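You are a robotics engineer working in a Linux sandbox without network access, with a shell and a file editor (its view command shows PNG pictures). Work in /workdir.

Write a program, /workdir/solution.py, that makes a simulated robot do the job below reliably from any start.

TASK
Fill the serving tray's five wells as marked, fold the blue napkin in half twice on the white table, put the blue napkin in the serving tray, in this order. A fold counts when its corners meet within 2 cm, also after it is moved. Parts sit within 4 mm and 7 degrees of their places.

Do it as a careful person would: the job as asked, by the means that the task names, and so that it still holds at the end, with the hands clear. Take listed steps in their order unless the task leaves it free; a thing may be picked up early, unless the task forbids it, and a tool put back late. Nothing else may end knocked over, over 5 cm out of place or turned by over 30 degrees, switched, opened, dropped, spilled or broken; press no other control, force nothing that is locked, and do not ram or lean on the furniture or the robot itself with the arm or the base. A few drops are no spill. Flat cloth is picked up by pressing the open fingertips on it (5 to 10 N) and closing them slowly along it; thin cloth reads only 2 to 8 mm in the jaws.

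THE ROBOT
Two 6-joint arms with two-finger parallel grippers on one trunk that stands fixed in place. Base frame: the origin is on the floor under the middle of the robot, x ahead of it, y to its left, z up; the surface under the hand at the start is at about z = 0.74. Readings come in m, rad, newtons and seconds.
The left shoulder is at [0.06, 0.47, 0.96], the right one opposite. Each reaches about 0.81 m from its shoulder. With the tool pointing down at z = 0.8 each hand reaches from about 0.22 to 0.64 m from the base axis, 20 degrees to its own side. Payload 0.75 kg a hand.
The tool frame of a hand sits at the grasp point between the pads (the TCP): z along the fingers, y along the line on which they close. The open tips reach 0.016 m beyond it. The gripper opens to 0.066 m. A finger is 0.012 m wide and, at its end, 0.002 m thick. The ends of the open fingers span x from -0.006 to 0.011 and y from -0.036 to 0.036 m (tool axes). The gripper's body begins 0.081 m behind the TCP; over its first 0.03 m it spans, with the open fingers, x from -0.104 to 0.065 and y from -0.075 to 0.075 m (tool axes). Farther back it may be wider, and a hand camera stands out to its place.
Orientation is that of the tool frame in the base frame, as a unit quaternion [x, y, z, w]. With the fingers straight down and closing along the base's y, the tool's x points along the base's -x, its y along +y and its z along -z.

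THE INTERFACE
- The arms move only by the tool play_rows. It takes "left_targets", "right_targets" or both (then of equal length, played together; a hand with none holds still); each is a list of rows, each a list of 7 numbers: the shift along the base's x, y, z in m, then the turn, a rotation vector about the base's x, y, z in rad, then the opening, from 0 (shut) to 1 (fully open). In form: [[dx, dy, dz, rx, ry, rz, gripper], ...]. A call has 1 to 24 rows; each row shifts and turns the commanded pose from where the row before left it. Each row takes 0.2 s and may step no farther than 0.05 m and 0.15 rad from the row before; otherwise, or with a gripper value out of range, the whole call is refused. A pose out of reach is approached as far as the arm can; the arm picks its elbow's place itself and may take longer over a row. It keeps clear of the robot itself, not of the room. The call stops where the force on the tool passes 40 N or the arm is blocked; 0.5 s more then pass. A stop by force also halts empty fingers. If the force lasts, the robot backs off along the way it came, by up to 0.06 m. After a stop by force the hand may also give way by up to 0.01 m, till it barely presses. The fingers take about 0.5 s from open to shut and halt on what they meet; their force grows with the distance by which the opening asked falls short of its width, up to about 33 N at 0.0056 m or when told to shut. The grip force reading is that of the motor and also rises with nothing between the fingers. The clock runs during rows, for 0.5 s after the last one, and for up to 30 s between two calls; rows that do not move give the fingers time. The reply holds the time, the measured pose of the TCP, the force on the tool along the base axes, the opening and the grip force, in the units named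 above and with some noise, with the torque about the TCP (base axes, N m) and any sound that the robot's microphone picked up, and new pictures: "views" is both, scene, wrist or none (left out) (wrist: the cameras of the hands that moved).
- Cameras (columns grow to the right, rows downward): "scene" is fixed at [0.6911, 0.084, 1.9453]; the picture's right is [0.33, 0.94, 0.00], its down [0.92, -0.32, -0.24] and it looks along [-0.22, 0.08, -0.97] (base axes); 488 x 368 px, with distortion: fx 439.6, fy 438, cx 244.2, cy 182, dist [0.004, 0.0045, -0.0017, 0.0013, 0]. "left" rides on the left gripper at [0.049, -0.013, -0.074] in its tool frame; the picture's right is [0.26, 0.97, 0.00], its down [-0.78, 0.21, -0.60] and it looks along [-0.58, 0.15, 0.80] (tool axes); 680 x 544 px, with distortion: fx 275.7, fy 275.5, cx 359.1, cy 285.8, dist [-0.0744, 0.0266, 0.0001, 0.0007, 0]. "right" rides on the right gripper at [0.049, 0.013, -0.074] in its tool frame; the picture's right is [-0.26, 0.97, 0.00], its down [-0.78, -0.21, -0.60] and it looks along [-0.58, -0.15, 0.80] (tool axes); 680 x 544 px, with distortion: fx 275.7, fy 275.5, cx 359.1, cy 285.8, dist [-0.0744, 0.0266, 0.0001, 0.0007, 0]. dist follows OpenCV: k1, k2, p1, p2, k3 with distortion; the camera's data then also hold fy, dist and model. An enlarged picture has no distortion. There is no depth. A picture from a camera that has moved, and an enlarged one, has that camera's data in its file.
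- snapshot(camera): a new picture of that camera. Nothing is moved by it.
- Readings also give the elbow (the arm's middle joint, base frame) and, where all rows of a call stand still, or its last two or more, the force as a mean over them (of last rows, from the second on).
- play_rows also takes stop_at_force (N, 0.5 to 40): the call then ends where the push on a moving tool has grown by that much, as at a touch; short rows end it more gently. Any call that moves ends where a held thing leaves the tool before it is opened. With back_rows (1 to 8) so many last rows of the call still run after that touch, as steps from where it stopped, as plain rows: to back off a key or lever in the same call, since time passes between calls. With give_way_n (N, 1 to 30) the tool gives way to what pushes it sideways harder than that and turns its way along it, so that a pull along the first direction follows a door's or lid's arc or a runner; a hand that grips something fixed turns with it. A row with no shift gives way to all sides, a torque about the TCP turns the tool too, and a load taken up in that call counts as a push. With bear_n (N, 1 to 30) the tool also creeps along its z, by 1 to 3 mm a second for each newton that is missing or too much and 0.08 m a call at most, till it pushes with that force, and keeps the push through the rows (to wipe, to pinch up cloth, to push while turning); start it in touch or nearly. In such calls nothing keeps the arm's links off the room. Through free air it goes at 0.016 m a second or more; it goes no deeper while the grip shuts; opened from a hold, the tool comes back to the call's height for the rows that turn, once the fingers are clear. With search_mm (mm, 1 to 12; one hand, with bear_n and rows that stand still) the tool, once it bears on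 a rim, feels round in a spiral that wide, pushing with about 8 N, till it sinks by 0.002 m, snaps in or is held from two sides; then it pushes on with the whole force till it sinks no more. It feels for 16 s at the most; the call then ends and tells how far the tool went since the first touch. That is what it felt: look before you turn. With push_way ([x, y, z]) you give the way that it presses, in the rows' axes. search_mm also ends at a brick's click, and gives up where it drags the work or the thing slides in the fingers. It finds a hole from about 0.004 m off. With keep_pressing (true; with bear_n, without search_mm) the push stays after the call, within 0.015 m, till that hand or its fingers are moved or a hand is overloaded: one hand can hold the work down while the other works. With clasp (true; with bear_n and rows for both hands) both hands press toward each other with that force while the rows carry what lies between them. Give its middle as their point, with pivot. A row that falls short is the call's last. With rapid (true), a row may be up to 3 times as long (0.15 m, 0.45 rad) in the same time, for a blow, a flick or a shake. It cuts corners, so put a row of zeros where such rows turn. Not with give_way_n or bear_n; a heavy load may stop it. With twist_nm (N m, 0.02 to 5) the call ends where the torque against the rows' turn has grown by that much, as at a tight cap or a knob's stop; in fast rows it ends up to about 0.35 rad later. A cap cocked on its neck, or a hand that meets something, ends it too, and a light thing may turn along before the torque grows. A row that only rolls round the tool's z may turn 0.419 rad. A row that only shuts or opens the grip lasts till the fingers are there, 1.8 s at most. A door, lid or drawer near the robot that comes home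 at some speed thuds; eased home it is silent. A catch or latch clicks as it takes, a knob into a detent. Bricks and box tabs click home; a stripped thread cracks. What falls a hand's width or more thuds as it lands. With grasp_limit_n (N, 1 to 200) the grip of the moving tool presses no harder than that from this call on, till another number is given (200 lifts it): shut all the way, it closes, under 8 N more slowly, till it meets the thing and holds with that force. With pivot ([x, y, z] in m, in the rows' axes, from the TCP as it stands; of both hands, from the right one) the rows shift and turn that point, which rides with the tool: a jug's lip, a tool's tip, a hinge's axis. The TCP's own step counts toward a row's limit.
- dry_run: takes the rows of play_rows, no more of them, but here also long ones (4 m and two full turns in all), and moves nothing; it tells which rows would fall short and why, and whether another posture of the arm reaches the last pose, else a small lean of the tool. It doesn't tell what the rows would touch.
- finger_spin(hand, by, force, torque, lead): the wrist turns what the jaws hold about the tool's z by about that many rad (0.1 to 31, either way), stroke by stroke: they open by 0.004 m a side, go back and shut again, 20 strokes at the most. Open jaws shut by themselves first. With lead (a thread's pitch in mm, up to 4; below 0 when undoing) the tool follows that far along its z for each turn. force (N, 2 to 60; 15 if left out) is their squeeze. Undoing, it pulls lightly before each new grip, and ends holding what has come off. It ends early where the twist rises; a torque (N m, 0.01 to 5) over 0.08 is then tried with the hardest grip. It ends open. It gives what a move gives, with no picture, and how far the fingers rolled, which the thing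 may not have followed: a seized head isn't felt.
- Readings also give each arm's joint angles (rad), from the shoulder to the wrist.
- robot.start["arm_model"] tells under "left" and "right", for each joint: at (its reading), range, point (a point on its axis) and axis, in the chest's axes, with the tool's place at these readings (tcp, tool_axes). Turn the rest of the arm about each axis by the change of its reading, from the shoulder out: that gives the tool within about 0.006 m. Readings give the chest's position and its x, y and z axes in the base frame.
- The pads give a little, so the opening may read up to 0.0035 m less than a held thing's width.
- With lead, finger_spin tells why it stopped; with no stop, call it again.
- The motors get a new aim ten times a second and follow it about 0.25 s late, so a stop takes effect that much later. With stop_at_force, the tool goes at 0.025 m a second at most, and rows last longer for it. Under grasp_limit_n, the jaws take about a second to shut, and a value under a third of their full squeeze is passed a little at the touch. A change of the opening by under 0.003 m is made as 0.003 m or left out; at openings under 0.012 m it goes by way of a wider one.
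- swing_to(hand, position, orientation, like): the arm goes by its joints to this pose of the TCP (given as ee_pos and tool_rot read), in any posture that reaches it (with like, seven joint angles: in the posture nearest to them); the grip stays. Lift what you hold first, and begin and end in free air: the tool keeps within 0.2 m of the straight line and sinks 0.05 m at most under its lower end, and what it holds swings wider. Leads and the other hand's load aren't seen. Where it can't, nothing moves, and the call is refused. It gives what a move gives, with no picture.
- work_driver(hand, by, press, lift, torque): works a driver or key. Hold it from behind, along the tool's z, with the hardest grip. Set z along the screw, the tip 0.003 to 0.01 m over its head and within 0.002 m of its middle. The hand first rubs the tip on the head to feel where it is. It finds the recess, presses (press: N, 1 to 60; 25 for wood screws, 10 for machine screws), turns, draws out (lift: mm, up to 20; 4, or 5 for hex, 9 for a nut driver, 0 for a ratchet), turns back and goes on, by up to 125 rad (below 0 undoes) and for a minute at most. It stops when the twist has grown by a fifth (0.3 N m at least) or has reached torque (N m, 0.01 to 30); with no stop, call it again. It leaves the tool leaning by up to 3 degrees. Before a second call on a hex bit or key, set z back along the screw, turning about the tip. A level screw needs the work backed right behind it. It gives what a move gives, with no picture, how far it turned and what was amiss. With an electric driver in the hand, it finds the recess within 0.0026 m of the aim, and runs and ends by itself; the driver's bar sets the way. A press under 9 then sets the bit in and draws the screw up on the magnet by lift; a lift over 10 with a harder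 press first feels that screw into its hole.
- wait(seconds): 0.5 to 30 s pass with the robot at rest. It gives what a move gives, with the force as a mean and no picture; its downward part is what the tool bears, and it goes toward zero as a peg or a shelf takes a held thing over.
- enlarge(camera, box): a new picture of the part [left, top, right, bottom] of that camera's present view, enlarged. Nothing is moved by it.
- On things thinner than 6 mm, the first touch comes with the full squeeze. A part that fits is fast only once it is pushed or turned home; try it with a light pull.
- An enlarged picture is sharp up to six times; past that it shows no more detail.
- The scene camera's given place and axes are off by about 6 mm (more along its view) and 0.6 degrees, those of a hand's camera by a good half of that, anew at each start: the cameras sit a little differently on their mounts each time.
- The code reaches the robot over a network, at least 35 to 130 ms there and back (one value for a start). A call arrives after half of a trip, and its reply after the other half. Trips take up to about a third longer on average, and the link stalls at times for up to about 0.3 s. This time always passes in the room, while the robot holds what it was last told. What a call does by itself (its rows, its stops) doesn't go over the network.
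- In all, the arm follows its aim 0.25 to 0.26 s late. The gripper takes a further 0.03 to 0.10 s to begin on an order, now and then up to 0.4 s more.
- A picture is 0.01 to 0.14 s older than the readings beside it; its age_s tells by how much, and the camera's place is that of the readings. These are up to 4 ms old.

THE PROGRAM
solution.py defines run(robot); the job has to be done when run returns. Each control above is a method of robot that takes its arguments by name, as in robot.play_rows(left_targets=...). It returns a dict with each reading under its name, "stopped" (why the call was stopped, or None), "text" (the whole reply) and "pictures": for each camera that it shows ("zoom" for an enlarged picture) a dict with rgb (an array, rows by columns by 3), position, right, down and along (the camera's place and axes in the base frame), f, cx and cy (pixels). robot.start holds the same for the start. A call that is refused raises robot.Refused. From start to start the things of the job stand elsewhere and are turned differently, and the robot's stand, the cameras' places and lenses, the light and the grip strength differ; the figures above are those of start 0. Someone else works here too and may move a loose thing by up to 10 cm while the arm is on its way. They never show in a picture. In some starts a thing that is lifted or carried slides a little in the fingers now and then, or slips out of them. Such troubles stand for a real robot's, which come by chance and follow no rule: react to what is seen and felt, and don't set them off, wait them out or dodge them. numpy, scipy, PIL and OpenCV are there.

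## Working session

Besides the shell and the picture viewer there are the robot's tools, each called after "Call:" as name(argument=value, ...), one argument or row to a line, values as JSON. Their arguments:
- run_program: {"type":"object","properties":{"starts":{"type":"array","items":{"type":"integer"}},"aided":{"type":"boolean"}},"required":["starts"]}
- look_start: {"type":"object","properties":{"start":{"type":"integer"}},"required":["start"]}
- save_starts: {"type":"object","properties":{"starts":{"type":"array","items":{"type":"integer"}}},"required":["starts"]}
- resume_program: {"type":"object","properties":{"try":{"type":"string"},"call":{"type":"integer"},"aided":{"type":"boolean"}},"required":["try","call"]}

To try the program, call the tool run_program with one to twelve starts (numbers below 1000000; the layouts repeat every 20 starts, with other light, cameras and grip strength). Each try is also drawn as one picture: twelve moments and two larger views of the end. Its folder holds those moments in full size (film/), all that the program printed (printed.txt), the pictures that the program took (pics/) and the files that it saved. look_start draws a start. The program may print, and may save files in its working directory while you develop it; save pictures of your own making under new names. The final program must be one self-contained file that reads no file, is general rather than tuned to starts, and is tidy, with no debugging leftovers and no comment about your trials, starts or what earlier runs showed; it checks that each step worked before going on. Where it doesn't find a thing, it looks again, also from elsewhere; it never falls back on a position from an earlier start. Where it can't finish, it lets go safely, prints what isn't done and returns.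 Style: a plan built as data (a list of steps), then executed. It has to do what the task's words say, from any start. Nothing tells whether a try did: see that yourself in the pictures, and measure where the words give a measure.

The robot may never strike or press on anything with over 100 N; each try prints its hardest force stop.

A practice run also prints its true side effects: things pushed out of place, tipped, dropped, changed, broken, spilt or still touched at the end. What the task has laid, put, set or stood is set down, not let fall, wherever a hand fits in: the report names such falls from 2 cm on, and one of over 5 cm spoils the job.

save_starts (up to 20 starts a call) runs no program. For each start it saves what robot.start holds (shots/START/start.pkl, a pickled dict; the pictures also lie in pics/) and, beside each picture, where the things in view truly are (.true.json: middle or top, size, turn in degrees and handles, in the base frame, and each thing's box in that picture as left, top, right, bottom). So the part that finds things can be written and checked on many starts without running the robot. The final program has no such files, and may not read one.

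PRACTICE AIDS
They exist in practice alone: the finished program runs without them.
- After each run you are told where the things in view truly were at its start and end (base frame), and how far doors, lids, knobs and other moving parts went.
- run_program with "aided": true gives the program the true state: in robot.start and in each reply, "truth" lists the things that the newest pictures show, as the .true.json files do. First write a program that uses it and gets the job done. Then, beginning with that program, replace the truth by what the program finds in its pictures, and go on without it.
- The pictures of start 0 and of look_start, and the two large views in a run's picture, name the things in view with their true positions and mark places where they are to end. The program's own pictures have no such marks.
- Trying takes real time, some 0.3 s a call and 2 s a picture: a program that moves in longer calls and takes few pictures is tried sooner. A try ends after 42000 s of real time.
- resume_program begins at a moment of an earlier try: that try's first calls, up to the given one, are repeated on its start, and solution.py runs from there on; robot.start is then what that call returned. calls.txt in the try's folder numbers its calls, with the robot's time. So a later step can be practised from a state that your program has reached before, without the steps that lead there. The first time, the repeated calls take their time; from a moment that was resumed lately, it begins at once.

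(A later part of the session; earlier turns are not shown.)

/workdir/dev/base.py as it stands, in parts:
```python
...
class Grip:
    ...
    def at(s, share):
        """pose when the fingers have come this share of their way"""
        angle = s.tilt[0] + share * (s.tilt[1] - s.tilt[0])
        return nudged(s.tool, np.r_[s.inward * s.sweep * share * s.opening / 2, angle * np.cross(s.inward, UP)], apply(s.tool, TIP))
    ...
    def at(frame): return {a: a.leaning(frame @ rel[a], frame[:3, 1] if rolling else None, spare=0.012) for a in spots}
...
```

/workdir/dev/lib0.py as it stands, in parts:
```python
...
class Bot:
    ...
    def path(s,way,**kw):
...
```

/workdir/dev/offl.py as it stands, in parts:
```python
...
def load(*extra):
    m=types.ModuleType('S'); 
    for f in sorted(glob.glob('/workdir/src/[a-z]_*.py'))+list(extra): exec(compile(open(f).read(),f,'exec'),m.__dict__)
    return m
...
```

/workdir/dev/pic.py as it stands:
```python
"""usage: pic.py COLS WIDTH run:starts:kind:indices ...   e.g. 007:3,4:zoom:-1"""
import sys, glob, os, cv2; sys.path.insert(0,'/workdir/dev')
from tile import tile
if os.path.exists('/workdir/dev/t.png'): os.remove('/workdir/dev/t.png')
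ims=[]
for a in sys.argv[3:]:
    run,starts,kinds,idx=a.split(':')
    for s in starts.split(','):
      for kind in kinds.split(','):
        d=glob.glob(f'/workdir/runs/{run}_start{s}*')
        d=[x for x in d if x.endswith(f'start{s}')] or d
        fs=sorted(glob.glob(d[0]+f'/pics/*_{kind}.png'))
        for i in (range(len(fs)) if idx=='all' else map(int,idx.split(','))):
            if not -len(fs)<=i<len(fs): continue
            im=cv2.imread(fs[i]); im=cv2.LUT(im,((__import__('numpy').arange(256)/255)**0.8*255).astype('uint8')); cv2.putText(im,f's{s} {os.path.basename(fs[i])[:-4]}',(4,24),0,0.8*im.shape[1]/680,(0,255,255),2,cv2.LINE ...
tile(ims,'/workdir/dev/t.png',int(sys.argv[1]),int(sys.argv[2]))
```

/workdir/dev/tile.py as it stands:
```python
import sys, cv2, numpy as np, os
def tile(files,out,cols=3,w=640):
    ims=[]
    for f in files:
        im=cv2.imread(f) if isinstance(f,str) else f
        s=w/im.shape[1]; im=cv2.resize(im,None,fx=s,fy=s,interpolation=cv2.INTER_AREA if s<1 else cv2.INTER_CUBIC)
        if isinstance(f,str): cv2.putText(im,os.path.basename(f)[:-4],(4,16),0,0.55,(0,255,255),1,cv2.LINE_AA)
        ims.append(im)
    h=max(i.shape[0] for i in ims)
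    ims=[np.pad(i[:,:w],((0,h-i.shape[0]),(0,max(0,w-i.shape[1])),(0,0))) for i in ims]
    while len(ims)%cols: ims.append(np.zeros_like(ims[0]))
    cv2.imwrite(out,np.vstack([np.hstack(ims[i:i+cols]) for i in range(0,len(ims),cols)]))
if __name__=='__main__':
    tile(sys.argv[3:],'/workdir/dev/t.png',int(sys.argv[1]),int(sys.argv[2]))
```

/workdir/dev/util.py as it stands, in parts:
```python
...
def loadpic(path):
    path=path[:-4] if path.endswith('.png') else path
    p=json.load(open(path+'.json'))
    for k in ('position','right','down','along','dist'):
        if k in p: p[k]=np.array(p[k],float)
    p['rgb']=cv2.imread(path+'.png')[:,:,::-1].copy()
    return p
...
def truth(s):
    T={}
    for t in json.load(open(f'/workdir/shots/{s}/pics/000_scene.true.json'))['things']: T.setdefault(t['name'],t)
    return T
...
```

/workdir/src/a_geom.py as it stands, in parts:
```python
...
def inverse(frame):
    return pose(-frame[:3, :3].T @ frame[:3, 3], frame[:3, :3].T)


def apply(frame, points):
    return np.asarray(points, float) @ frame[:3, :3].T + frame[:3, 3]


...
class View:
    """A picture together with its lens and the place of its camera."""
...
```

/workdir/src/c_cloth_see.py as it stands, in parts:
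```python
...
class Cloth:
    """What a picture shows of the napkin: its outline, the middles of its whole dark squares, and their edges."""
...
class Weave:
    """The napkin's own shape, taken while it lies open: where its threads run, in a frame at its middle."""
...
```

```bash
cd /workdir && cat src/a_geom.py
```

```text
"""Fills the serving tray's wells, folds the napkin twice and lays it in the tray."""
import re

import cv2
import numpy as np
from scipy import ndimage
from scipy.optimize import least_squares
from scipy.spatial.transform import Rotation

HANDS = ("left", "right")
UP = np.array([0.0, 0.0, 1.0])
TABLE_Z = 0.74


# ---------------------------------------------------------------- geometry

def turn(vector):
    return Rotation.from_rotvec(vector).as_matrix()


def turn_vector(matrix):
    return Rotation.from_matrix(matrix[:3, :3]).as_rotvec()


def pose(position=(0, 0, 0), axes=None):
    result = np.eye(4)
    result[:3, 3] = position
    if axes is not None:
        result[:3, :3] = axes[:3, :3]
    return result


def inverse(frame):
    return pose(-frame[:3, :3].T @ frame[:3, 3], frame[:3, :3].T)


def apply(frame, points):
    return np.asarray(points, float) @ frame[:3, :3].T + frame[:3, 3]


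def nudged(frame, step, pivot=None):
    """The frame shifted by step[:3] and turned by step[3:] about the pivot (default: its origin)."""
    pivot = frame[:3, 3] if pivot is None else pivot
    rotation = turn(step[3:6])
    return pose(pivot + step[:3] + rotation @ (frame[:3, 3] - pivot), rotation @ frame[:3, :3])


def gap(frame, other):
    """The step that takes the frame to the other one."""
    return np.r_[other[:3, 3] - frame[:3, 3], turn_vector(other[:3, :3] @ frame[:3, :3].T)]


def unit(vectors):
    return vectors / (np.linalg.norm(vectors, axis=-1, keepdims=True) + 1e-12)


def heading(vector):
    return np.arctan2(vector[1], vector[0])


def level(angle):
    return np.array([np.cos(angle), np.sin(angle), 0.0])


def wrap(angle):
    return (angle + np.pi) % (2 * np.pi) - np.pi


def pointing_down(yaw, lean=0.0):
    """Tool axes with the hand camera facing along yaw and the fingers leaning that way."""
    return turn(UP * yaw) @ turn([0, -lean, 0]) @ np.diag([-1.0, 1.0, -1.0])


def grid(*axes):
    return np.stack(np.meshgrid(*axes, indexing="ij"), -1).reshape(-1, len(axes))


# ---------------------------------------------------------------- pictures

class View:
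    """A picture together with its lens and the place of its camera."""

    def __init__(self, picture):
        self.rgb = np.asarray(picture["rgb"], np.float32)
        self.size = np.array(self.rgb.shape[1::-1])
        axes = np.stack([picture["right"], picture["down"], picture["along"]], 1)
        self.camera = pose(picture["position"], Rotation.from_matrix(axes).as_matrix())
        self.focal = np.array([picture["f"], picture.get("fy", picture["f"])])
        self.middle = np.array([picture["cx"], picture["cy"]])
        self.dist = np.array(picture.get("dist", np.zeros(5)), float)
        self.hidden = np.zeros(self.rgb.shape[:2], np.uint8)
        self.white = np.percentile(self.rgb[::4, ::4, 1], 95)
        self._blurred = {}

    def project(self, points, camera=None):
        local = apply(inverse(self.camera if camera is None else camera), points)
        return self.pixels(local)

    def pixels(self, local):
        depth = np.maximum(local[..., 2], 0.3 * np.linalg.norm(local, axis=-1))
        x, y = local[..., 0] / depth, local[..., 1] / depth
        k1, k2, p1, p2, k3 = self.dist
        r = x * x + y * y
        gain = 1 + r * (k1 + r * (k2 + r * k3))
        bent = np.stack([x * gain + 2 * p1 * x * y + p2 * (r + 2 * x * x),
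                         y * gain + p1 * (r + 2 * y * y) + 2 * p2 * x * y], -1)
        return bent * self.focal + self.middle

    def on_plane(self, pixels, height, camera=None):
        camera = self.camera if camera is None else camera
        flat = (np.asarray(pixels, float).reshape(-1, 1, 2) - self.middle) / self.focal
        flat = cv2.undistortPoints(flat, np.eye(3), self.dist).reshape(-1, 2)
        rays = np.c_[flat, np.ones(len(flat))] @ camera[:3, :3].T
        return camera[:3, 3] + rays * ((height - camera[2, 3]) / rays[:, 2:])

    def sees(self, pixels, margin=3):
        inside = ((pixels > margin) & (pixels < self.size - 1 - margin)).all(-1)
        index = np.clip(pixels, 0, self.size - 1).astype(int)
        return inside & (self.hidden[index[..., 1], index[..., 0]] == 0)

    def colour(self, pixels, blur=0.7):
        if blur not in self._blurred:
            self._blurred[blur] = cv2.GaussianBlur(self.rgb, (0, 0), blur)
        return sample(self._blurred[blur], pixels)


def sample(image, pixels):
    """The image's values at these pixel positions, interpolated."""
    flat = np.asarray(pixels, np.float32).reshape(-1, 2)
    padded = np.pad(flat, ((0, -len(flat) % 1024 or 1024 * (len(flat) == 0)), (0, 0))).reshape(-1, 1024, 2)
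    values = cv2.remap(image, padded, None, cv2.INTER_LINEAR, borderMode=cv2.BORDER_REPLICATE)
    return values.reshape(-1, *image.shape[2:])[:len(flat)].reshape(*np.shape(pixels)[:-1], *image.shape[2:])


class Edges:
    """Points on a thing's edges, each with its direction and its look.

    A look is the change of log colour from the edge's left to its right, then the least brightness of its lighter
    side as a share of the picture's white.
    """

    def __init__(self, points=(), tangents=(), looks=()):
        self.points, self.tangents = np.reshape(points, (-1, 3)), np.reshape(tangents, (-1, 3))
        self.looks = np.reshape(looks, (-1, 4))

    def __len__(self):
        return len(self.points)

    def __add__(self, other):
        return Edges(np.r_[self.points, other.points], np.r_[self.tangents, other.tangents],
                     np.r_[self.looks, other.looks])

    def __getitem__(self, index):
        return Edges(self.points[index], self.tangents[index], self.looks[index])

    def moved(self, frame):
        return Edges(apply(frame, self.points), self.tangents @ frame[:3, :3].T, self.looks)

    @staticmethod
    def line(start, end, look, count):
        start, end = np.array(start, float), np.array(end, float)
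        shares = (np.arange(count)[:, None] + 1) / (count + 1)
        return Edges(start + shares * (end - start), [unit(end - start)] * count, [look] * count)

    @staticmethod
    def circle(middle, radius, look, count):
        angles = np.arange(count) * 2 * np.pi / count
        radial = np.stack([np.cos(angles), np.sin(angles), 0 * angles], 1)
        return Edges(middle + radius * radial, np.cross(UP, radial), [look] * count)

    def in_picture(self, view, camera):
        """Pixel positions, and the unit normals that point to each edge's right."""
        pixels = view.project(self.points, camera)
        along = unit(view.project(self.points + 1e-4 * self.tangents, camera) - pixels)
        return pixels, np.stack([-along[:, 1], along[:, 0]], 1)


def likeness(view, left, right, looks):
    """Near 1 where the colours left and right of an edge have the expected look, 0 or less where they don't."""
    seen, expected = np.log((right + 8) / (left + 8)), looks[..., :3]
    dot = np.einsum("...i,...i", seen, expected)
    power = (expected ** 2).sum(-1)
    astray = np.maximum(np.einsum("...i,...i", seen, seen) - dot ** 2 / power, 0) / power
    score = np.clip(dot / power, -0.3, 1.0) - 1.5 * np.minimum(np.sqrt(astray), 0.4) * (dot > 0)
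    light = np.maximum(left[..., 1], right[..., 1]) >= looks[..., 3] * view.white
    return np.where(light, score, np.minimum(score, 0))


def locate_edges(view, edges, camera, radius):
    """Where each edge lies in the picture, sought along its normal; also which were in view and which were found."""
    pixels, normals = edges.in_picture(view, camera)
    offsets = np.arange(-radius - 2, radius + 2.01, 0.5)
    colours = view.colour(pixels[:, None] + normals[:, None] * offsets[:, None])
    score = likeness(view, colours[:, :-8], colours[:, 8:], edges.looks[:, None])
    slope = np.maximum(((colours[:, 6:-2] - colours[:, 2:-6]) * unit(edges.looks[:, None, :3])).sum(-1), 0)
    offsets = offsets[4:-4]
    merit = np.maximum(score, 0) * np.sqrt(slope) * np.exp(-0.5 * (offsets / (radius + 1)) ** 2)
    best = merit.argmax(1)
    near = slope * (abs(offsets - offsets[best][:, None]) <= 2)
    weights = np.maximum(near - 0.6 * near.max(1, keepdims=True), 0) + 1e-9 * (offsets == offsets[best][:, None])
    shift = (weights * offsets).sum(1) / weights.sum(1)
    visible = view.sees(pixels + 3 * normals) & view.sees(pixels - 3 * normals)
    found = visible & (score[np.arange(len(best)), best] > 0.25) & (abs(shift) < radius - 0.25)
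    return pixels + normals * shift[:, None], normals, visible, found


class Fit:
    """Parameters refined till a model's edges lie on those of a picture.

    edges_at(parameters) gives the edges and camera_at(parameters) the camera's pose among them. The parameters are
    scaled so that each is expected to be about 1 or less, and are held toward zero by that much.
    """

    def __init__(self, view, edges_at, camera_at, guess, radii=(8, 5, 3, 3)):
        x = np.array(guess, float)
        for radius in radii:
            targets, normals, visible, found = locate_edges(view, edges_at(x), camera_at(x), radius)

            def misfit(y):
                return ((view.project(edges_at(y).points, camera_at(y)) - targets) * normals).sum(1)[found]

            errors = misfit(x)
            slopes = np.stack([(misfit(x + 1e-3 * row) - errors) * 1e3 for row in np.eye(len(x))], 1)
            for _ in range(4):
                weights = 1 / (1 + (errors / (0.25 * radius)) ** 2) / 1.5 ** 2
                normal = slopes.T @ (slopes * weights[:, None]) + np.eye(len(x))
                x -= np.linalg.solve(normal, slopes.T @ (weights * errors) + x)
                errors = misfit(x)
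        self.x, self.covariance = x, np.linalg.inv(normal)
        self.count = int((abs(errors) < 1.2).sum())
        self.share = self.count / max(visible.sum(), 1)


def best_camera(view, edges, camera, pivot, steps, width):
    """Of the camera's poses after these steps about the pivot, the one under which the edges match best."""
    edges = edges[view.sees(view.project(edges.points, camera), -20)]
    if len(edges) < 10:
        return camera
    edges = edges[::len(edges) // 200 + 1]
    _, normals = edges.in_picture(view, camera)
    scores = []
    for chunk in np.array_split(steps, len(steps) // 400 + 1):
        turns = Rotation.from_rotvec(chunk[:, 3:]).as_matrix()
        places = pivot + chunk[:, :3] + turns @ (camera[:3, 3] - pivot)
        pixels = view.pixels((edges.points - places[:, None]) @ (turns @ camera[:3, :3]))
        left, right = (view.colour(pixels + side * width * normals, width / 2) for side in (-1, 1))
        scores.append((likeness(view, left, right, edges.looks) * view.sees(pixels)).sum(1))
    return nudged(camera, steps[np.concatenate(scores).argmax()], pivot)
```

```bash
cd /workdir && cat > dev/t11.py <<'E'
import sys,glob; sys.path.insert(0,'dev')
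import numpy as np, offl, util
S=offl.load()
np.set_printoptions(precision=1,suppress=True,linewidth=200)
out=[]
for s in (0,1,2,3,4,5,8,9):
    p=util.loadpic(f'runs/020_start{s}/pics/002_zoom.png'); c=S.Cloth(S.View(p)); w=S.Weave(c)
    H=S.HALF_SIDE; g=np.array([-H,0,H]); P=w.at(g[:,None],g[None])*1e3
    t=np.array(util.truth(s)['blue napkin']['own_corners']); t=S.apply(S.inverse(w.frame),t)*1e3
    out.append(np.r_[P[...,:2].reshape(-1,2),t[:,:2]-t[:,:2].mean(0)])
    if s==0:
        u=np.linspace(-H,H,13); print('mid row (x=0)',(w.at(0*u,u)*1e3)[:,0]); print('mid col (y=0)',(w.at(u,0*u)*1e3)[:,1])
out=np.array(out); print(out.mean(0).T); print(out.std(0).T)
P=out.mean(0)[:9].reshape(3,3,2); T=out.mean(0)[9:]
def mirror(p,a,b):
    d=(b-a)/np.linalg.norm(b-a); r=p-a; return a+2*(r@d)*d-r
print('crease along y: far->near'); 
for j in range(3): print(mirror(P[2,j],P[1,0],P[1,2])-P[0,j])
print('true corners',mirror(T[3],P[1,0],P[1,2])-T[0],mirror(T[2],P[1,0],P[1,2])-T[1])
print('crease along x: left->right'); 
for i in range(3): print(mirror(P[i,2],P[0,1],P[2,1])-P[i,0])
print('true corners',mirror(T[0],P[0,1],P[2,1])-T[1],mirror(T[3],P[0,1],P[2,1])-T[2])
E
python3 dev/t11.py
```

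```text
mid row (x=0) [ 1.4 -2.1 -3.3 -1.1  2.3  4.4  4.1  2.9  2.   0.8 -1.8 -5.9 -9.5]
mid col (y=0) [ 3.1  2.3  1.6  1.5  1.3 -0.1 -2.5 -4.3 -3.8 -1.3  1.7  3.1  2.6]
[[-183.6 -177.5 -190.     1.5    4.1   -9.4  179.6  184.   176.8 -183.6 -176.4  183.6  176.5]
 [-179.2    3.3  186.3 -183.3   -2.6  178.8 -179.8    2.5  185.   181.1 -181.4 -181.5  181.8]]
[[0.5 0.4 0.4 0.1 0.1 0.2 0.6 0.5 0.4 1.3 1.7 0.9 1.3]
 [0.6 0.1 0.5 0.5 0.1 0.5 0.5 0.2 0.5 1.3 0.9 1.2 1.1]]
crease along y: far->near
[  7.1 -11.3]
[-14.3 -12.1]
[ -5.6 -12.5]
true corners [-11.5 -10.5] [ -3.9 -11.1]
crease along x: left->right
[-7.2 -0.5]
[-11.7  10.2]
[-3.6 -0.2]
true corners [-8.   6.8] [-7.9  4.7]
```

```bash
cd /workdir && grep -h 'NAPKIN fold[12]' runs/020_start*/log.txt runs/019_start*/log.txt | sed -E 's/.*NAPKIN (\S+) .*\]\] /\1 /' | cut -c1-30 | tr '\n' ';'; python3 dev/pic.py 3 620 020:4,11:right:7,8 020:4,11:left:15
```

```text
fold1 0.754 0.53 d03 d12 d01 d;fold2 0.77 0.34 d03 d12 d01 d2;fold1 0.755 0.53 d03 d12 d01 d;fold2 0.761 0.29 d03 d12 d01 d;fold1 0.754 0.53 d03 d12 d01 d;fold2 0.78 0.33 d03 d12 d01 d2;fold1 0.754 0.53 d03 d12 d01 d;fold2 0.763 0.27 d03 d12 d01 d;fold1 0.759 0.54 d03 d12 d01 d;fold2 0.765 0.29 d03 d12 d01 d;fold1 0.754 0.53 d03 d12 d01 d;fold2 0.771 0.31 d03 d12 d01 d;fold1 0.754 0.53 d03 d12 d01 d;fold2 0.776 0.31 d03 d12 d01 d;fold1 0.762 0.52 d03 d12 d01 d;fold2 0.761 0.26 d03 d12 d01 d;fold1 0.756 0.53 d03 d12 d01 d;fold2 0.762 0.27 d03 d12 d01 d;fold1 0.756 0.52 d03 d12 d01 d;fold1 0.756 0.48 d03 d12 d01 d;fold1 0.756 0.53 d03 d12 d01 d;fold2 0.76 0.28 d03 d12 d01 d2;fold1 0.755 0.54 d03 d12 d01 d;fold1 0.755 0.53 d03 d12 d01 d;fold1 0.754 0.53 d03 d12 d01 d;fold1 0.755 0.53 d03 d12 d01 d;fold1 0.755 0.53 d03 d12 d01 d;fold1 0.755 0.53 d03 d12 d01 d;fold1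 0.754 0.53 d03 d12 d01 d;fold1 0.755 0.53 d03 d12 d01 d;fold1 0.754 0.54 d03 d12 d01 d;fold1 0.755 0.53 d03 d12 d01 d;fold1 0.755 0.53 d03 d12 d01 d;fold1 0.754 0.53 d03 d12 d01 d;
```

View /workdir/dev/t.png

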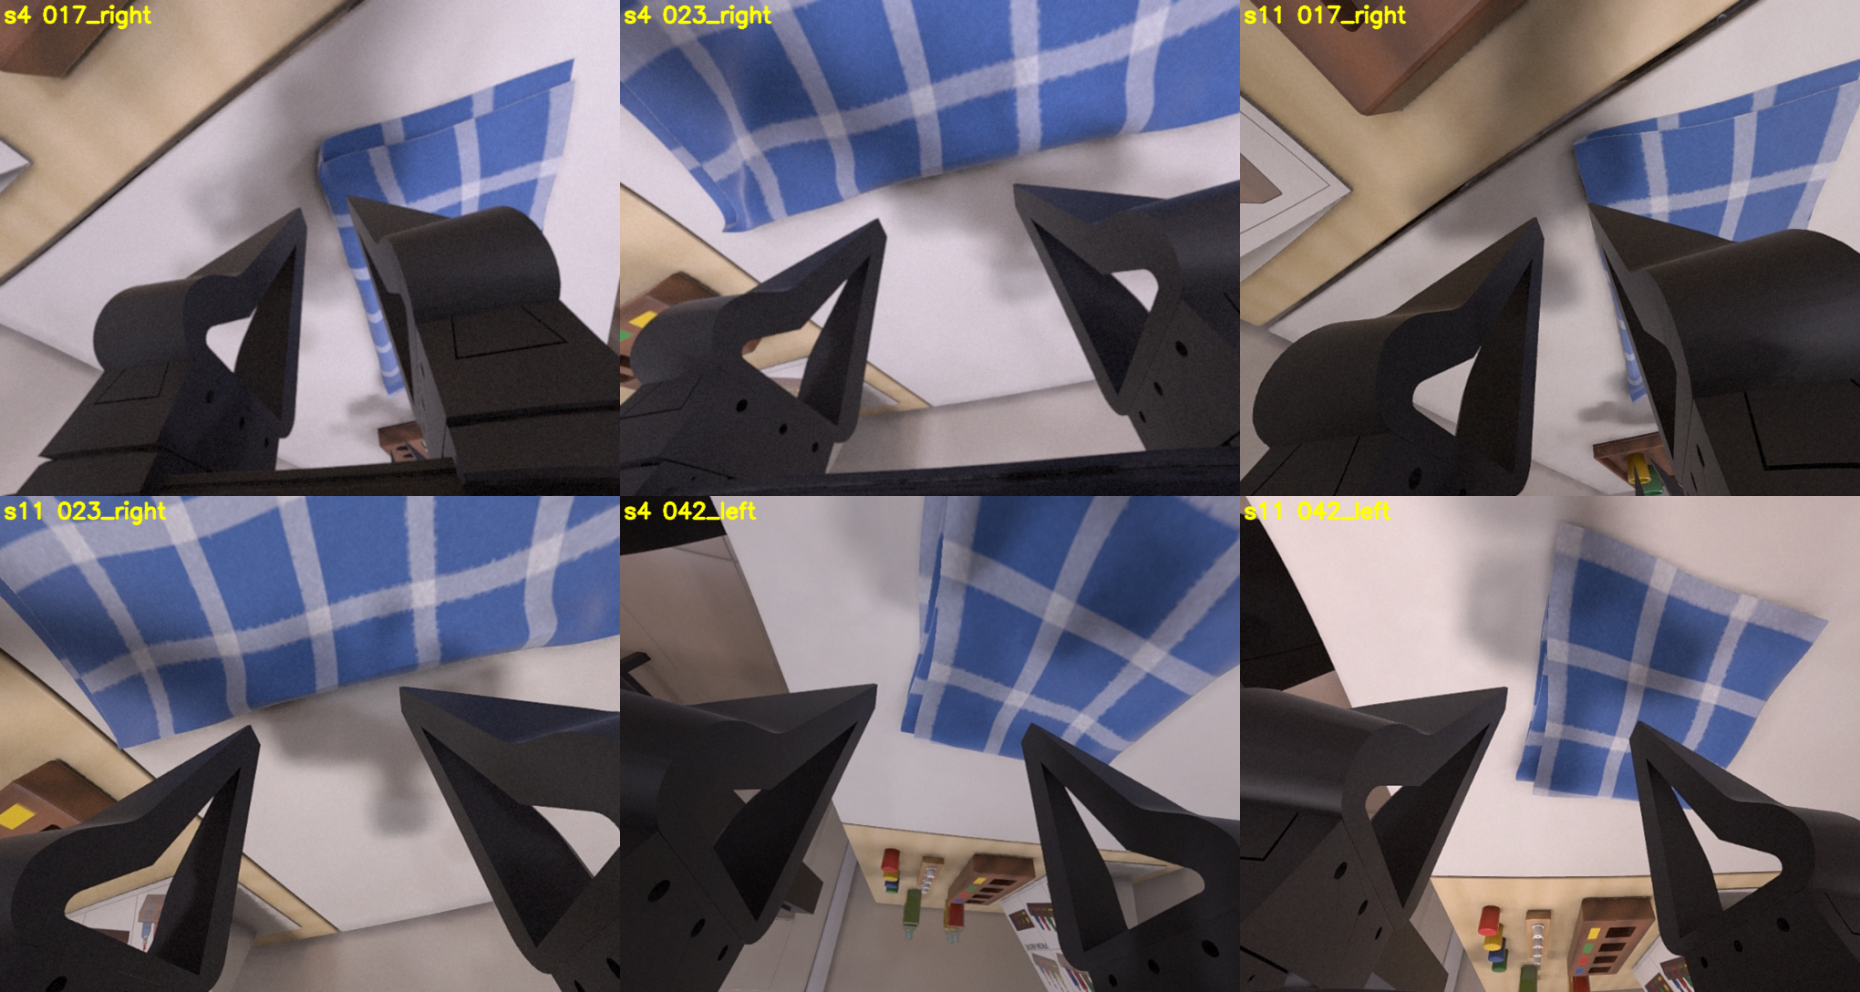

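```bash
cd /workdir && sed -n 1,24p runs/019_start0/calls.txt | tr '\n' ';'; echo; for s in 0 1 3 4; do grep -m1 'NAPKIN fold1' runs/019_start$s/log.txt | cut -c1-150; done; sed -n 1,40p runs/019_start0/log.txt | cut -c1-220; cat dev/build.sh; head -25 dev/layouts.txt; nproc
```

```text
1 3.3 s play_rows;2 3.4 s enlarge;3 7.8 s play_rows;4 9.9 s play_rows;5 11.5 s play_rows;6 13.1 s play_rows;7 15.6 s play_rows;8 19.8 s play_rows;9 21.2 s play_rows;10 25.3 s play_rows;11 29.4 s play_rows;12 30.4 s play_rows;13 31.4 s play_rows;14 33.8 s play_rows;15 37.3 s play_rows;16 37.4 s enlarge;17 41.6 s play_rows;18 43.5 s play_rows;19 45.1 s play_rows;20 47.5 s play_rows;21 51.1 s play_rows;22 53.1 s play_rows;23 54.3 s play_rows;24 55.7 s play_rows;
    NAPKIN fold1 [[514, 134, 741], [514, -229, 741], [515, -238, 741], [515, 126, 742]] 0.755 0.54 d03 d12 d01 d23 d02 d13 8 9 363 364 372 355
    NAPKIN fold1 [[505, 134, 741], [510, -228, 741], [513, -238, 741], [507, 126, 742]] 0.755 0.53 d03 d12 d01 d23 d02 d13 8 10 362 364 372 354
    NAPKIN fold1 [[510, 132, 741], [512, -231, 741], [513, -240, 741], [512, 124, 742]] 0.754 0.53 d03 d12 d01 d23 d02 d13 8 9 363 364 372 355
    NAPKIN fold1 [[500, 116, 741], [502, -247, 741], [503, -257, 741], [502, 106, 742]] 0.755 0.53 d03 d12 d01 d23 d02 d13 10 10 363 363 373 353
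[1] t=3.3 (15) | l [ 240.6  556.7 1002.1] F[ 3.1 -0.3  2.5] T[ 6. -3. 10.] w66.1 | r [ 239.5 -495.5 1013.3] F[4.2 0.  1.5] T[  6.  -8. -12.] w66.1 
    NAPKIN start [[261, 169, 741], [259, -194, 741], [620, -203, 741], [622, 161, 741]] 0.742 1.0 d03 d12 d01 d23 d02 d13 361 361 363 364 517 508
    seen [436.6 -32.8] -0.6 [374.7 374.6] 1.006 36
    truth map residual [-1.5  0.5  1.5  0.5 -0.5 -0.5  0.5 -0.5]
[3] t=7.8 (38) | l [428.7 130.2 836.3] F[-9.2  7.   0.7] T[-10.  -2.  15.] w48.6 | r [ 425.5 -199.8  844.1] F[-6.3 -4.3  0.5] T[ 5. -7. -6.] w46.7 
    bearings left 499 1.0 1.9 [ -7.8  -9.4   0.9  28.4   6.2 -57.3]
    bearings right 478 0.98 1.7 [ -8.2 -15.9   2.5 -10.8  15.1 -50. ]
[4] t=9.9 (46) | l [426.  133.3 768.4] F[-7.3  6.9  3.1] T[ 1. 10. -5.] w48.6 | r [ 424.  -203.3  776.9] F[-6.5 -5.5  2.7] T[-2.  9.  8.] w46.7 
    settle left [ 3.1 -6.3  0.9] [-0.1 -1.8 -0.2]
    settle right [ 5.6  5.6 -7.4] [ 0.1 -2.5  0.1]
[5] t=11.5 (54) | l [429.9 126.9 767.9] F[-7.3  6.4  2. ] T[ 2. 12. -9.] w48.6 | r [ 430.6 -197.1  769.5] F[-6.6 -5.4  3.2] T[-2. 11. 10.] w46.7 
    settle left [-0.8  0.1  1.3] [ 0.2 -0.1  0.3]
    settle right [-0.9 -0.8 -0.1] [0.  0.1 0.1]
[6] t=13.1 (61) | l [429.1 127.4 769.8] F[-7.5  7.4  1.6] T[ 3.  8. -7.] w48.6 
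    settle left [ 0.  -0.4 -0.6] [ 0.1 -0.1 -0.2]
[7] t=15.6 (104) | l [431.9 124.6 758.6] F[-5.6  6.   5.4] T[ 1. 14. -8.] w45.6 | r [ 433.2 -194.6  758.8] F[-4.5 -4.2  5.5] T[-10.   6.   6.] w46.7 
    pressed left [ 0.4 -0.5  1.1] [ 0.  -0.1  0.1]
    pressed right [1.2 1.3 1.3] [-0.1  0.1 -0.1]
[8] t=19.8 (218) | l [432.4 122.9 758.5] F[-3.1  2.9  7.9] T[ 2.  0. -5.] w1.9 | r [ 434.  -193.8  759. ] F[-5.  -2.7  6.2] T[ 5. -7.  4.] w1.9 
    closed left [ 0.8 -2.2  1. ] [ 0.1 -0.3  0.3] WIDTH 1.9
    closed right [2.  2.1 1.5] [-0.  0.  0.] WIDTH 1.9
    NAPKIN closed [[282, 168, 741], [282, -196, 741], [603, -203, 741], [603, 161, 741]] 0.756 0.92 d03 d12 d01 d23 d02 d13 321 321 364 364 491 480
[9] t=21.2 (259) | l [424.3 125.7 778.9] F[ 1.7 -2.1 -4.4] T[ -4. -12.   1.] w1.9 | r [ 427.5 -196.6  782.6] F[ 2.   2.  -4.7] T[11. -4. -3.] w1.9 
[10] t=25.3 (352) | l [559.1  87.2 945.3] F[-6.7  4.4 -0. ] T[10. 12.  9.] w1.9 | r [ 564.7 -225.3  942.7] F[-6.2 -2.8 -0.4] T[ -5.  -1. -10.] w1.9 
    NAPKIN hanging [[574, 135, 767], [571, -225, 759], [598, -232, 763], [587, 127, 774]] 0.943 0.12 d03 d12 d01 d23 d02 d13 17 28 360 359 368 353
[11] t=29.4 (441) | l [346.   91.5 769.1] F[ 5.5 -7.8 -3.7] T[ 5.  5. -2.] w1.9 | r [ 346.7 -231.2  769.9] F[ 5.4  4.9 -4.8] T[-8.  3.  5.] w1.9 
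[12] t=30.4 (465) | l [340.8  91.6 767.9] F[ 2.1 -3.  -4.5] T[-12.  -5.   2.] w1.9 | r [ 340.6 -230.2  769.7] F[ 4.4  3.5 -4.1] T[ 3.  3. 10.] w1.9 
    NAPKIN laid [[515, 134, 741], [514, -229, 741], [515, -238, 741], [515, 126, 742]] 0.766 0.53 d03 d12 d01 d23 d02 d13 8 9 363 364 372 355
[13] t=31.4 (483) | l [339.9  91.3 767.7] F[ 2.8 -4.5 -4.4] T[-11.   0.   9.] w19.8 | r [ 340.2 -230.1  769.7] F[ 4.1  3.7 -4.3] T[-3.  1.  4.] w19.8 
[14] t=33.8 (508) | l [319.8  89.8 850.9] F[-1.2 -0.4 -4.7] T[-2. -8.  4.] w19.8 | r [ 320.4 -229.7  853.4] F[ 0.1  0.9 -5.1] T[  5.  -7. -10.] w19.8 
[15] t=37.3 (521) | l [ 239.9  550.5 1006.8] F[-3.7 -2.8 -3.7] T[3. 7. 7.] w19.8 | r [ 241.2 -494.9 1004.8] F[4.6 0.3 1.2] T[ 6. -6. 12.] w19.8 
    NAPKIN fold1 [[514, 134, 741], [514, -229, 741], [515, -238, 741], [515, 126, 742]] 0.755 0.54 d03 d12 d01 d23 d02 d13 8 9 363 364 372 355
    seen [422.7 -66.5] -0.2 [192.5 377.5] 0.516 18
[17] t=41.6 (542) | l [490.  103.5 840.3] F[-11.5   9.7   1.1] T[  2. -14. -13.] w44.8 | r [ 486.4 -237.1  839.8] F[-7.9 -4.2  0.5] T[9. 0. 4.] w46.7 
    bearings left 116 0.99 1.4 [ 0.3  0.5  1.6 -3.3  4.7 -1.4]
    bearings right 110 0.98 0.9 [ 1.4  0.6  0.6  0.3 -1.  -1.2]
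[18] t=43.5 (549) | l [486.5 108.5 777.6] F[-8.8  7.4  2.6] T[ 1. 11. -8.] w44.8 | r [ 484.1 -240.2  774.8] F[-5.4 -4.9  2.6] T[ 1. 10.  6.] w46.7 
    settle left [ 0.9 -0.  -4.6] [-1.7  0.6 -0.1]
    settle right [ 2.9  1.5 -1.8] [ 1.3 -0.2  0.4]
[19] t=45.1 (557) | l [486.8 107.9 771.7] F[-9.6  9.2  2.2] T[-10.  -3. -10.] w44.8 | r [ 486.9 -238.3  772. ] F[-6.  -4.3  3. ] T[-2.  9.  7.] w46.7 
#!/bin/bash
cd /workdir; cat src/[a-y]_*.py src/z_dev.py "$@" > solution.py; python3 -m py_compile solution.py
== 0 [0.342, 0.2883, 0.9901] [0.3507, 0.0002, 0.9515] [0.6911 0.084  1.9453] [-0.0001, -0.0001, 0.9601]
   serving tray [0.568, 0.34, 0.756] [0.3, 0.33, 0.032] 86.0
   juice glass [0.585, 0.424, 0.786] [0.056, 0.055, 0.08] 86.0
   green dip pot [0.676, 0.372, 0.769] [0.05, 0.049, 0.046] 86.0
   yellow butter pot [0.668, 0.272, 0.767] [0.043, 0.042, 0.042] 86.0
   white salt shaker [0.571, 0.245, 0.773] [0.027, 0.027, 0.055] 86.0
   black pepper shaker [0.578, 0.329, 0.773] [0.027, 0.027, 0.055] 86.0
   blue napkin [[0.261, 0.169], [0.259, -0.194], [0.62, -0.203], [0.622, 0.161]]
   white table [0.52, 0.13, 0.74] [0.9, 0.61] -90.0
   serving tray [0.61, 0.337, 0.746] [0.282, 0.23] 86.0
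== 1 [0.3359, 0.3741, 1.0646] [0.3499, 0.0191, 0.9498] [ 0.3015 -0.1402  1.9244] [0.0001, 0.0001, 0.9601]
   serving tray [0.503, 0.396, 0.756] [0.3, 0.33, 0.032] -98.0
   juice glass [0.481, 0.313, 0.786] [0.056, 0.055, 0.08] -98.0
   green dip pot [0.393, 0.371, 0.769] [0.05, 0.049, 0.046] -98.0
   yellow butter pot [0.407, 0.47, 0.767] [0.043, 0.042, 0.042] -98.0
   white salt shaker [0.506, 0.492, 0.773] [0.027, 0.027, 0.055] -98.0
   black pepper shaker [0.494, 0.407, 0.773] [0.027, 0.027, 0.055] -98.0
   blue napkin [[0.329, 0.131], [0.28, -0.227], [0.633, -0.286], [0.685, 0.074]]
   white table [0.52, 0.13, 0.74] [0.9, 0.61] -90.0
   serving tray [0.462, 0.402, 0.746] [0.282, 0.23] -98.0
== 2 [0.3782, 0.4308, 1.0434] [0.286, 0.0175, 0.9517] [0.5134 0.2635 1.963 ] [0.0001, 0.0001, 0.9598]
   serving tray [0.565, 0.343, 0.756] [0.3, 0.33, 0.032] -88.0
   juice glass [0.557, 0.258, 0.786] [0.056, 0.055, 0.08] -88.0
   green dip pot [0.461, 0.3, 0.769] [0.05, 0.049, 0.046] -88.0
   yellow butter pot [0.458, 0.4, 0.767] [0.043, 0.042, 0.042] -88.0
2
```

```bash
cd /workdir && cat dev/lag.py dev/fric.py; python3 dev/lag.py 2>&1 | head -60; ls -la runs/*/log.pkl | head -20
```

```text
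import sys; sys.path.insert(0,'/workdir/dev')
for f in ('a_geom','b_arm'): exec(open(f'/workdir/src/{f}.py').read())
from util import *
def note(*a): pass
np.set_printoptions(precision=2,suppress=True,linewidth=200)
R=[]
for s in (9,5,0):
    st,log=pickle.load(open(f'/workdir/runs/006_start{s}/log.pkl','rb'))
    for h in HANDS:
        a=Arm(h,st); prev=a.angles
        for r in log:
            if 't' not in r: continue
            a.read(r); J=a.kinematics(a.angles)[1]
            dq=np.linalg.solve(J,gap(a.reading,pose(*r['cmd'][h]))); tau=J.T@np.r_[a.force,a.torque]
            R.append(np.r_[s,h=='right',dq,tau,a.angles-prev,a.angles]); prev=a.angles
R=np.array(R); print(R.shape); print(st['arm_model']['left']); print(log[3]['text'])
c=R[:,1]+2*((R[:,0]>0)*1+(R[:,0]>5))
for j in range(6):
    for k in range(6):
        m=c==k; A=np.c_[R[m,8+j],np.ones(m.sum())]; p=np.linalg.lstsq(A,np.degrees(R[m,2+j]),rcond=None)[0]
        print(j,k,p,'res',(A@p-np.degrees(R[m,2+j])).std().round(2),end=' | ')
    print()
cv2.imwrite('/workdir/dev/t.png',np.vstack([np.hstack([scatter(R[:,14+j],np.degrees(R[:,2+j]),c,'lag vs move') for j in range(6)]),np.hstack([scatter(np.degrees(R[:,2+j]),R[:,8+j],c,'tau vs lag') for j in range(6)])]))
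from traym import *
def chain(model,q):
    T=np.eye(4);A=[];Pn=[]
    for i in range(7):
        a=np.array(model['axis'][i]);p=np.array(model['point'][i])+[0,0,0.96]
        if i==2: continue
        A.append(T[:3,:3]@a);Pn.append(apply(T,p));R=turn(a*(q[i]-model['at'][i]));T=T@pose(p-R@p,R)
    return T@pose(np.array(model['tcp'])+[0,0,.96],np.array(model['tool_axes']).T),np.array(A),np.array(Pn)
R=[]
for s in (9,5,0):
    st,log=pickle.load(open(f'runs/006_start{s}/log.pkl','rb'))
    for h in HANDS:
        m=st['arm_model'][h];prev=np.array(st[h+'_joint angles'])
        for r in log:
            if 't' not in r: continue
            q=np.array(r[h+'_joint angles']);T=toolpose(r,h);F,A,Pn=chain(m,q);J=np.r_[np.cross(A,T[:3,3]-Pn).T,A.T]
            dq=np.linalg.solve(J,gap(T,pose(*r['cmd'][h])));tau=J.T@np.r_[r.get(h+'_mean force',r[h+'_contact_force']),r[h+'_wrist_torque']]
            mv=np.delete(q-prev,2);prev=q;R.append(np.r_[s,h=='right',dq,tau,mv,np.delete(q,2)])
R=np.array(R)
c=R[:,1]+2*((R[:,0]>0)*1+(R[:,0]>5))
cv2.imwrite('dev/t.png',np.vstack([np.hstack([scatter(R[:,14+j],np.degrees(R[:,2+j]),c,'lag vs move') for j in range(6)]),np.hstack([scatter(np.degrees(R[:,2+j]),R[:,8+j],c,'tau vs lag') for j in range(6)])]))
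(90, 26)
{'at': [0.57229, -0.03683, 0.0, 1.85075, 0.00017, 1.34931, 0.5695], 'range': [[-3.05433, 3.05433], [-1.81514, 1.22173], [0.0, 0.0], [0.03491, 3.10669], [-3.05433, 3.05433], [-1.8326, 2.19911], [-3.05433, 3.05433]], 'point': [[0.06, 0.47, -0.048], [0.06, 0.47, 0.0], [0.06, 0.47, 0.0], [0.1007, 0.4438, 0.302], [0.2639, 0.3386, 0.2539], [0.3455, 0.2861, 0.2298], [0.3436, 0.2873, 0.1251]], 'axis': [[0.0, 0.0, -1.0], [0.5415, 0.8407, 0.0], [0.0, 0.0, 0.0], [0.5415, 0.8407, 0.0], [-0.816, 0.5256, 0.2407], [0.5415, 0.8407, -0.0001], [0.0182, -0.0116, 0.9998]], 'slides': [False, False, False, False, False, False, False], 'tcp': [0.342, 0.2884, 0.0301], 'tool_axes': [[-0.9998, 0.0019, 0.0174], [0.0021, 0.9999, 0.0116], [-0.0174, 0.0116, -0.9998]]}
t: 9.2
left_ee_pos: [0.5728, 0.3007, 0.9312]
left_tool_rot: [0.518, 0.842, -0.069, 0.137]
left_contact_force: [13.2, -3.3, -0.1]
left_mean force: [12.15, -2.93, -0.01]
left_wrist_torque: [0.07, 0.1, 0.12]
left_width: 0.0661
left_grasp_force: 0.1
left_joint angles: [0.239, 0.529, 0.0, 1.267, 0.237, 1.134, -0.941]
left_elbow: [0.257, 0.422, 1.1891]
right_ee_pos: [0.3514, -0.0705, 0.8412]
right_tool_rot: [-0.572, 0.802, 0.133, 0.113]
right_contact_force: [5.7, 7.7, -2.2]
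right_mean force: [6.55, 7.11, -3.17]
right_wrist_torque: [-0.12, 0.06, -0.04]
right_width: 0.0661
right_grasp_force: 0.0
right_joint angles: [0.859, 0.476, 0.0, 1.7, 0.318, 0.703, -0.599]
right_elbow: [0.1841, -0.3261, 1.199]
left joints allow a turn about the tool's z of: [2.094, -4.014]
right joints allow a turn about the tool's z of: [3.665, -2.443]
chest position: [-0.0001, -0.0001, 0.9601]
chest axes: [[1.0, 0.0, 0.0], [0.0, 1.0, 0.0], [0.0, 0.0, 1.0]]
0 0 [0.14 0.33] res 0.23 | 0 1 [-0.26  0.47] res 0.33 | 0 2 [0.   0.47] res 0.36 | 0 3 [-0.87  0.47] res 0.3 | 0 4 [0.09 0.68] res 0.4 | 0 5 [-0.57  0.25] res 0.43 | 
1 0 [ 0.08 -0.7 ] res 0.63 | 1 1 [-0.32  0.56] res 0.93 | 1 2 [ 0.49 -0.74] res 0.68 | 1 3 [0.23 0.15] res 0.63 | 1 4 [ 0.85 -0.72] res 0.56 | 1 5 [ 0.74 -0.21] res 0.48 | 
2 0 [-0.05  0.23] res 0.62 | 2 1 [-0.11  0.15] res 1.67 | 2 2 [-0.27  0.02] res 0.17 | 2 3 [-0.22 -0.17] res 0.86 | 2 4 [-0.16  0.18] res 0.43 | 2 5 [-0.18 -0.21] res 0.83 | 
3 0 [-1.2  -0.82] res 0.34 | 3 1 [-0.   -0.92] res 0.7 | 3 2 [-0.46 -0.62] res 0.49 | 3 3 [-0.83 -1.03] res 0.68 | 3 4 [ 0.31 -0.73] res 0.6 | 3 5 [-1.51 -0.83] res 0.74 | 
4 0 [-0.15 -0.9 ] res 0.66 | 4 1 [-0.01 -1.03] res 1.59 | 4 2 [ 0.17 -0.32] res 0.35 | 4 3 [ 0.14 -0.97] res 1.0 | 4 4 [-0.08 -0.5 ] res 0.36 | 4 5 [ 0.11 -0.64] res 1.05 | 
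5 0 [0.06 0.29] res 0.38 | 5 1 [-3.97  0.69] res 0.76 | 5 2 [-1.    0.65] res 0.45 | 5 3 [-2.21  0.92] res 0.76 | 5 4 [-2.33  0.91] res 0.56 | 5 5 [-0.01  0.67] res 0.76 | 
-rw-r--r-- 1 agent agent 37187952 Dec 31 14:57 runs/006_start0/log.pkl
-rw-r--r-- 1 agent agent 37187920 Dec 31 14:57 runs/006_start5/log.pkl
-rw-r--r-- 1 agent agent 37187799 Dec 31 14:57 runs/006_start9/log.pkl
```

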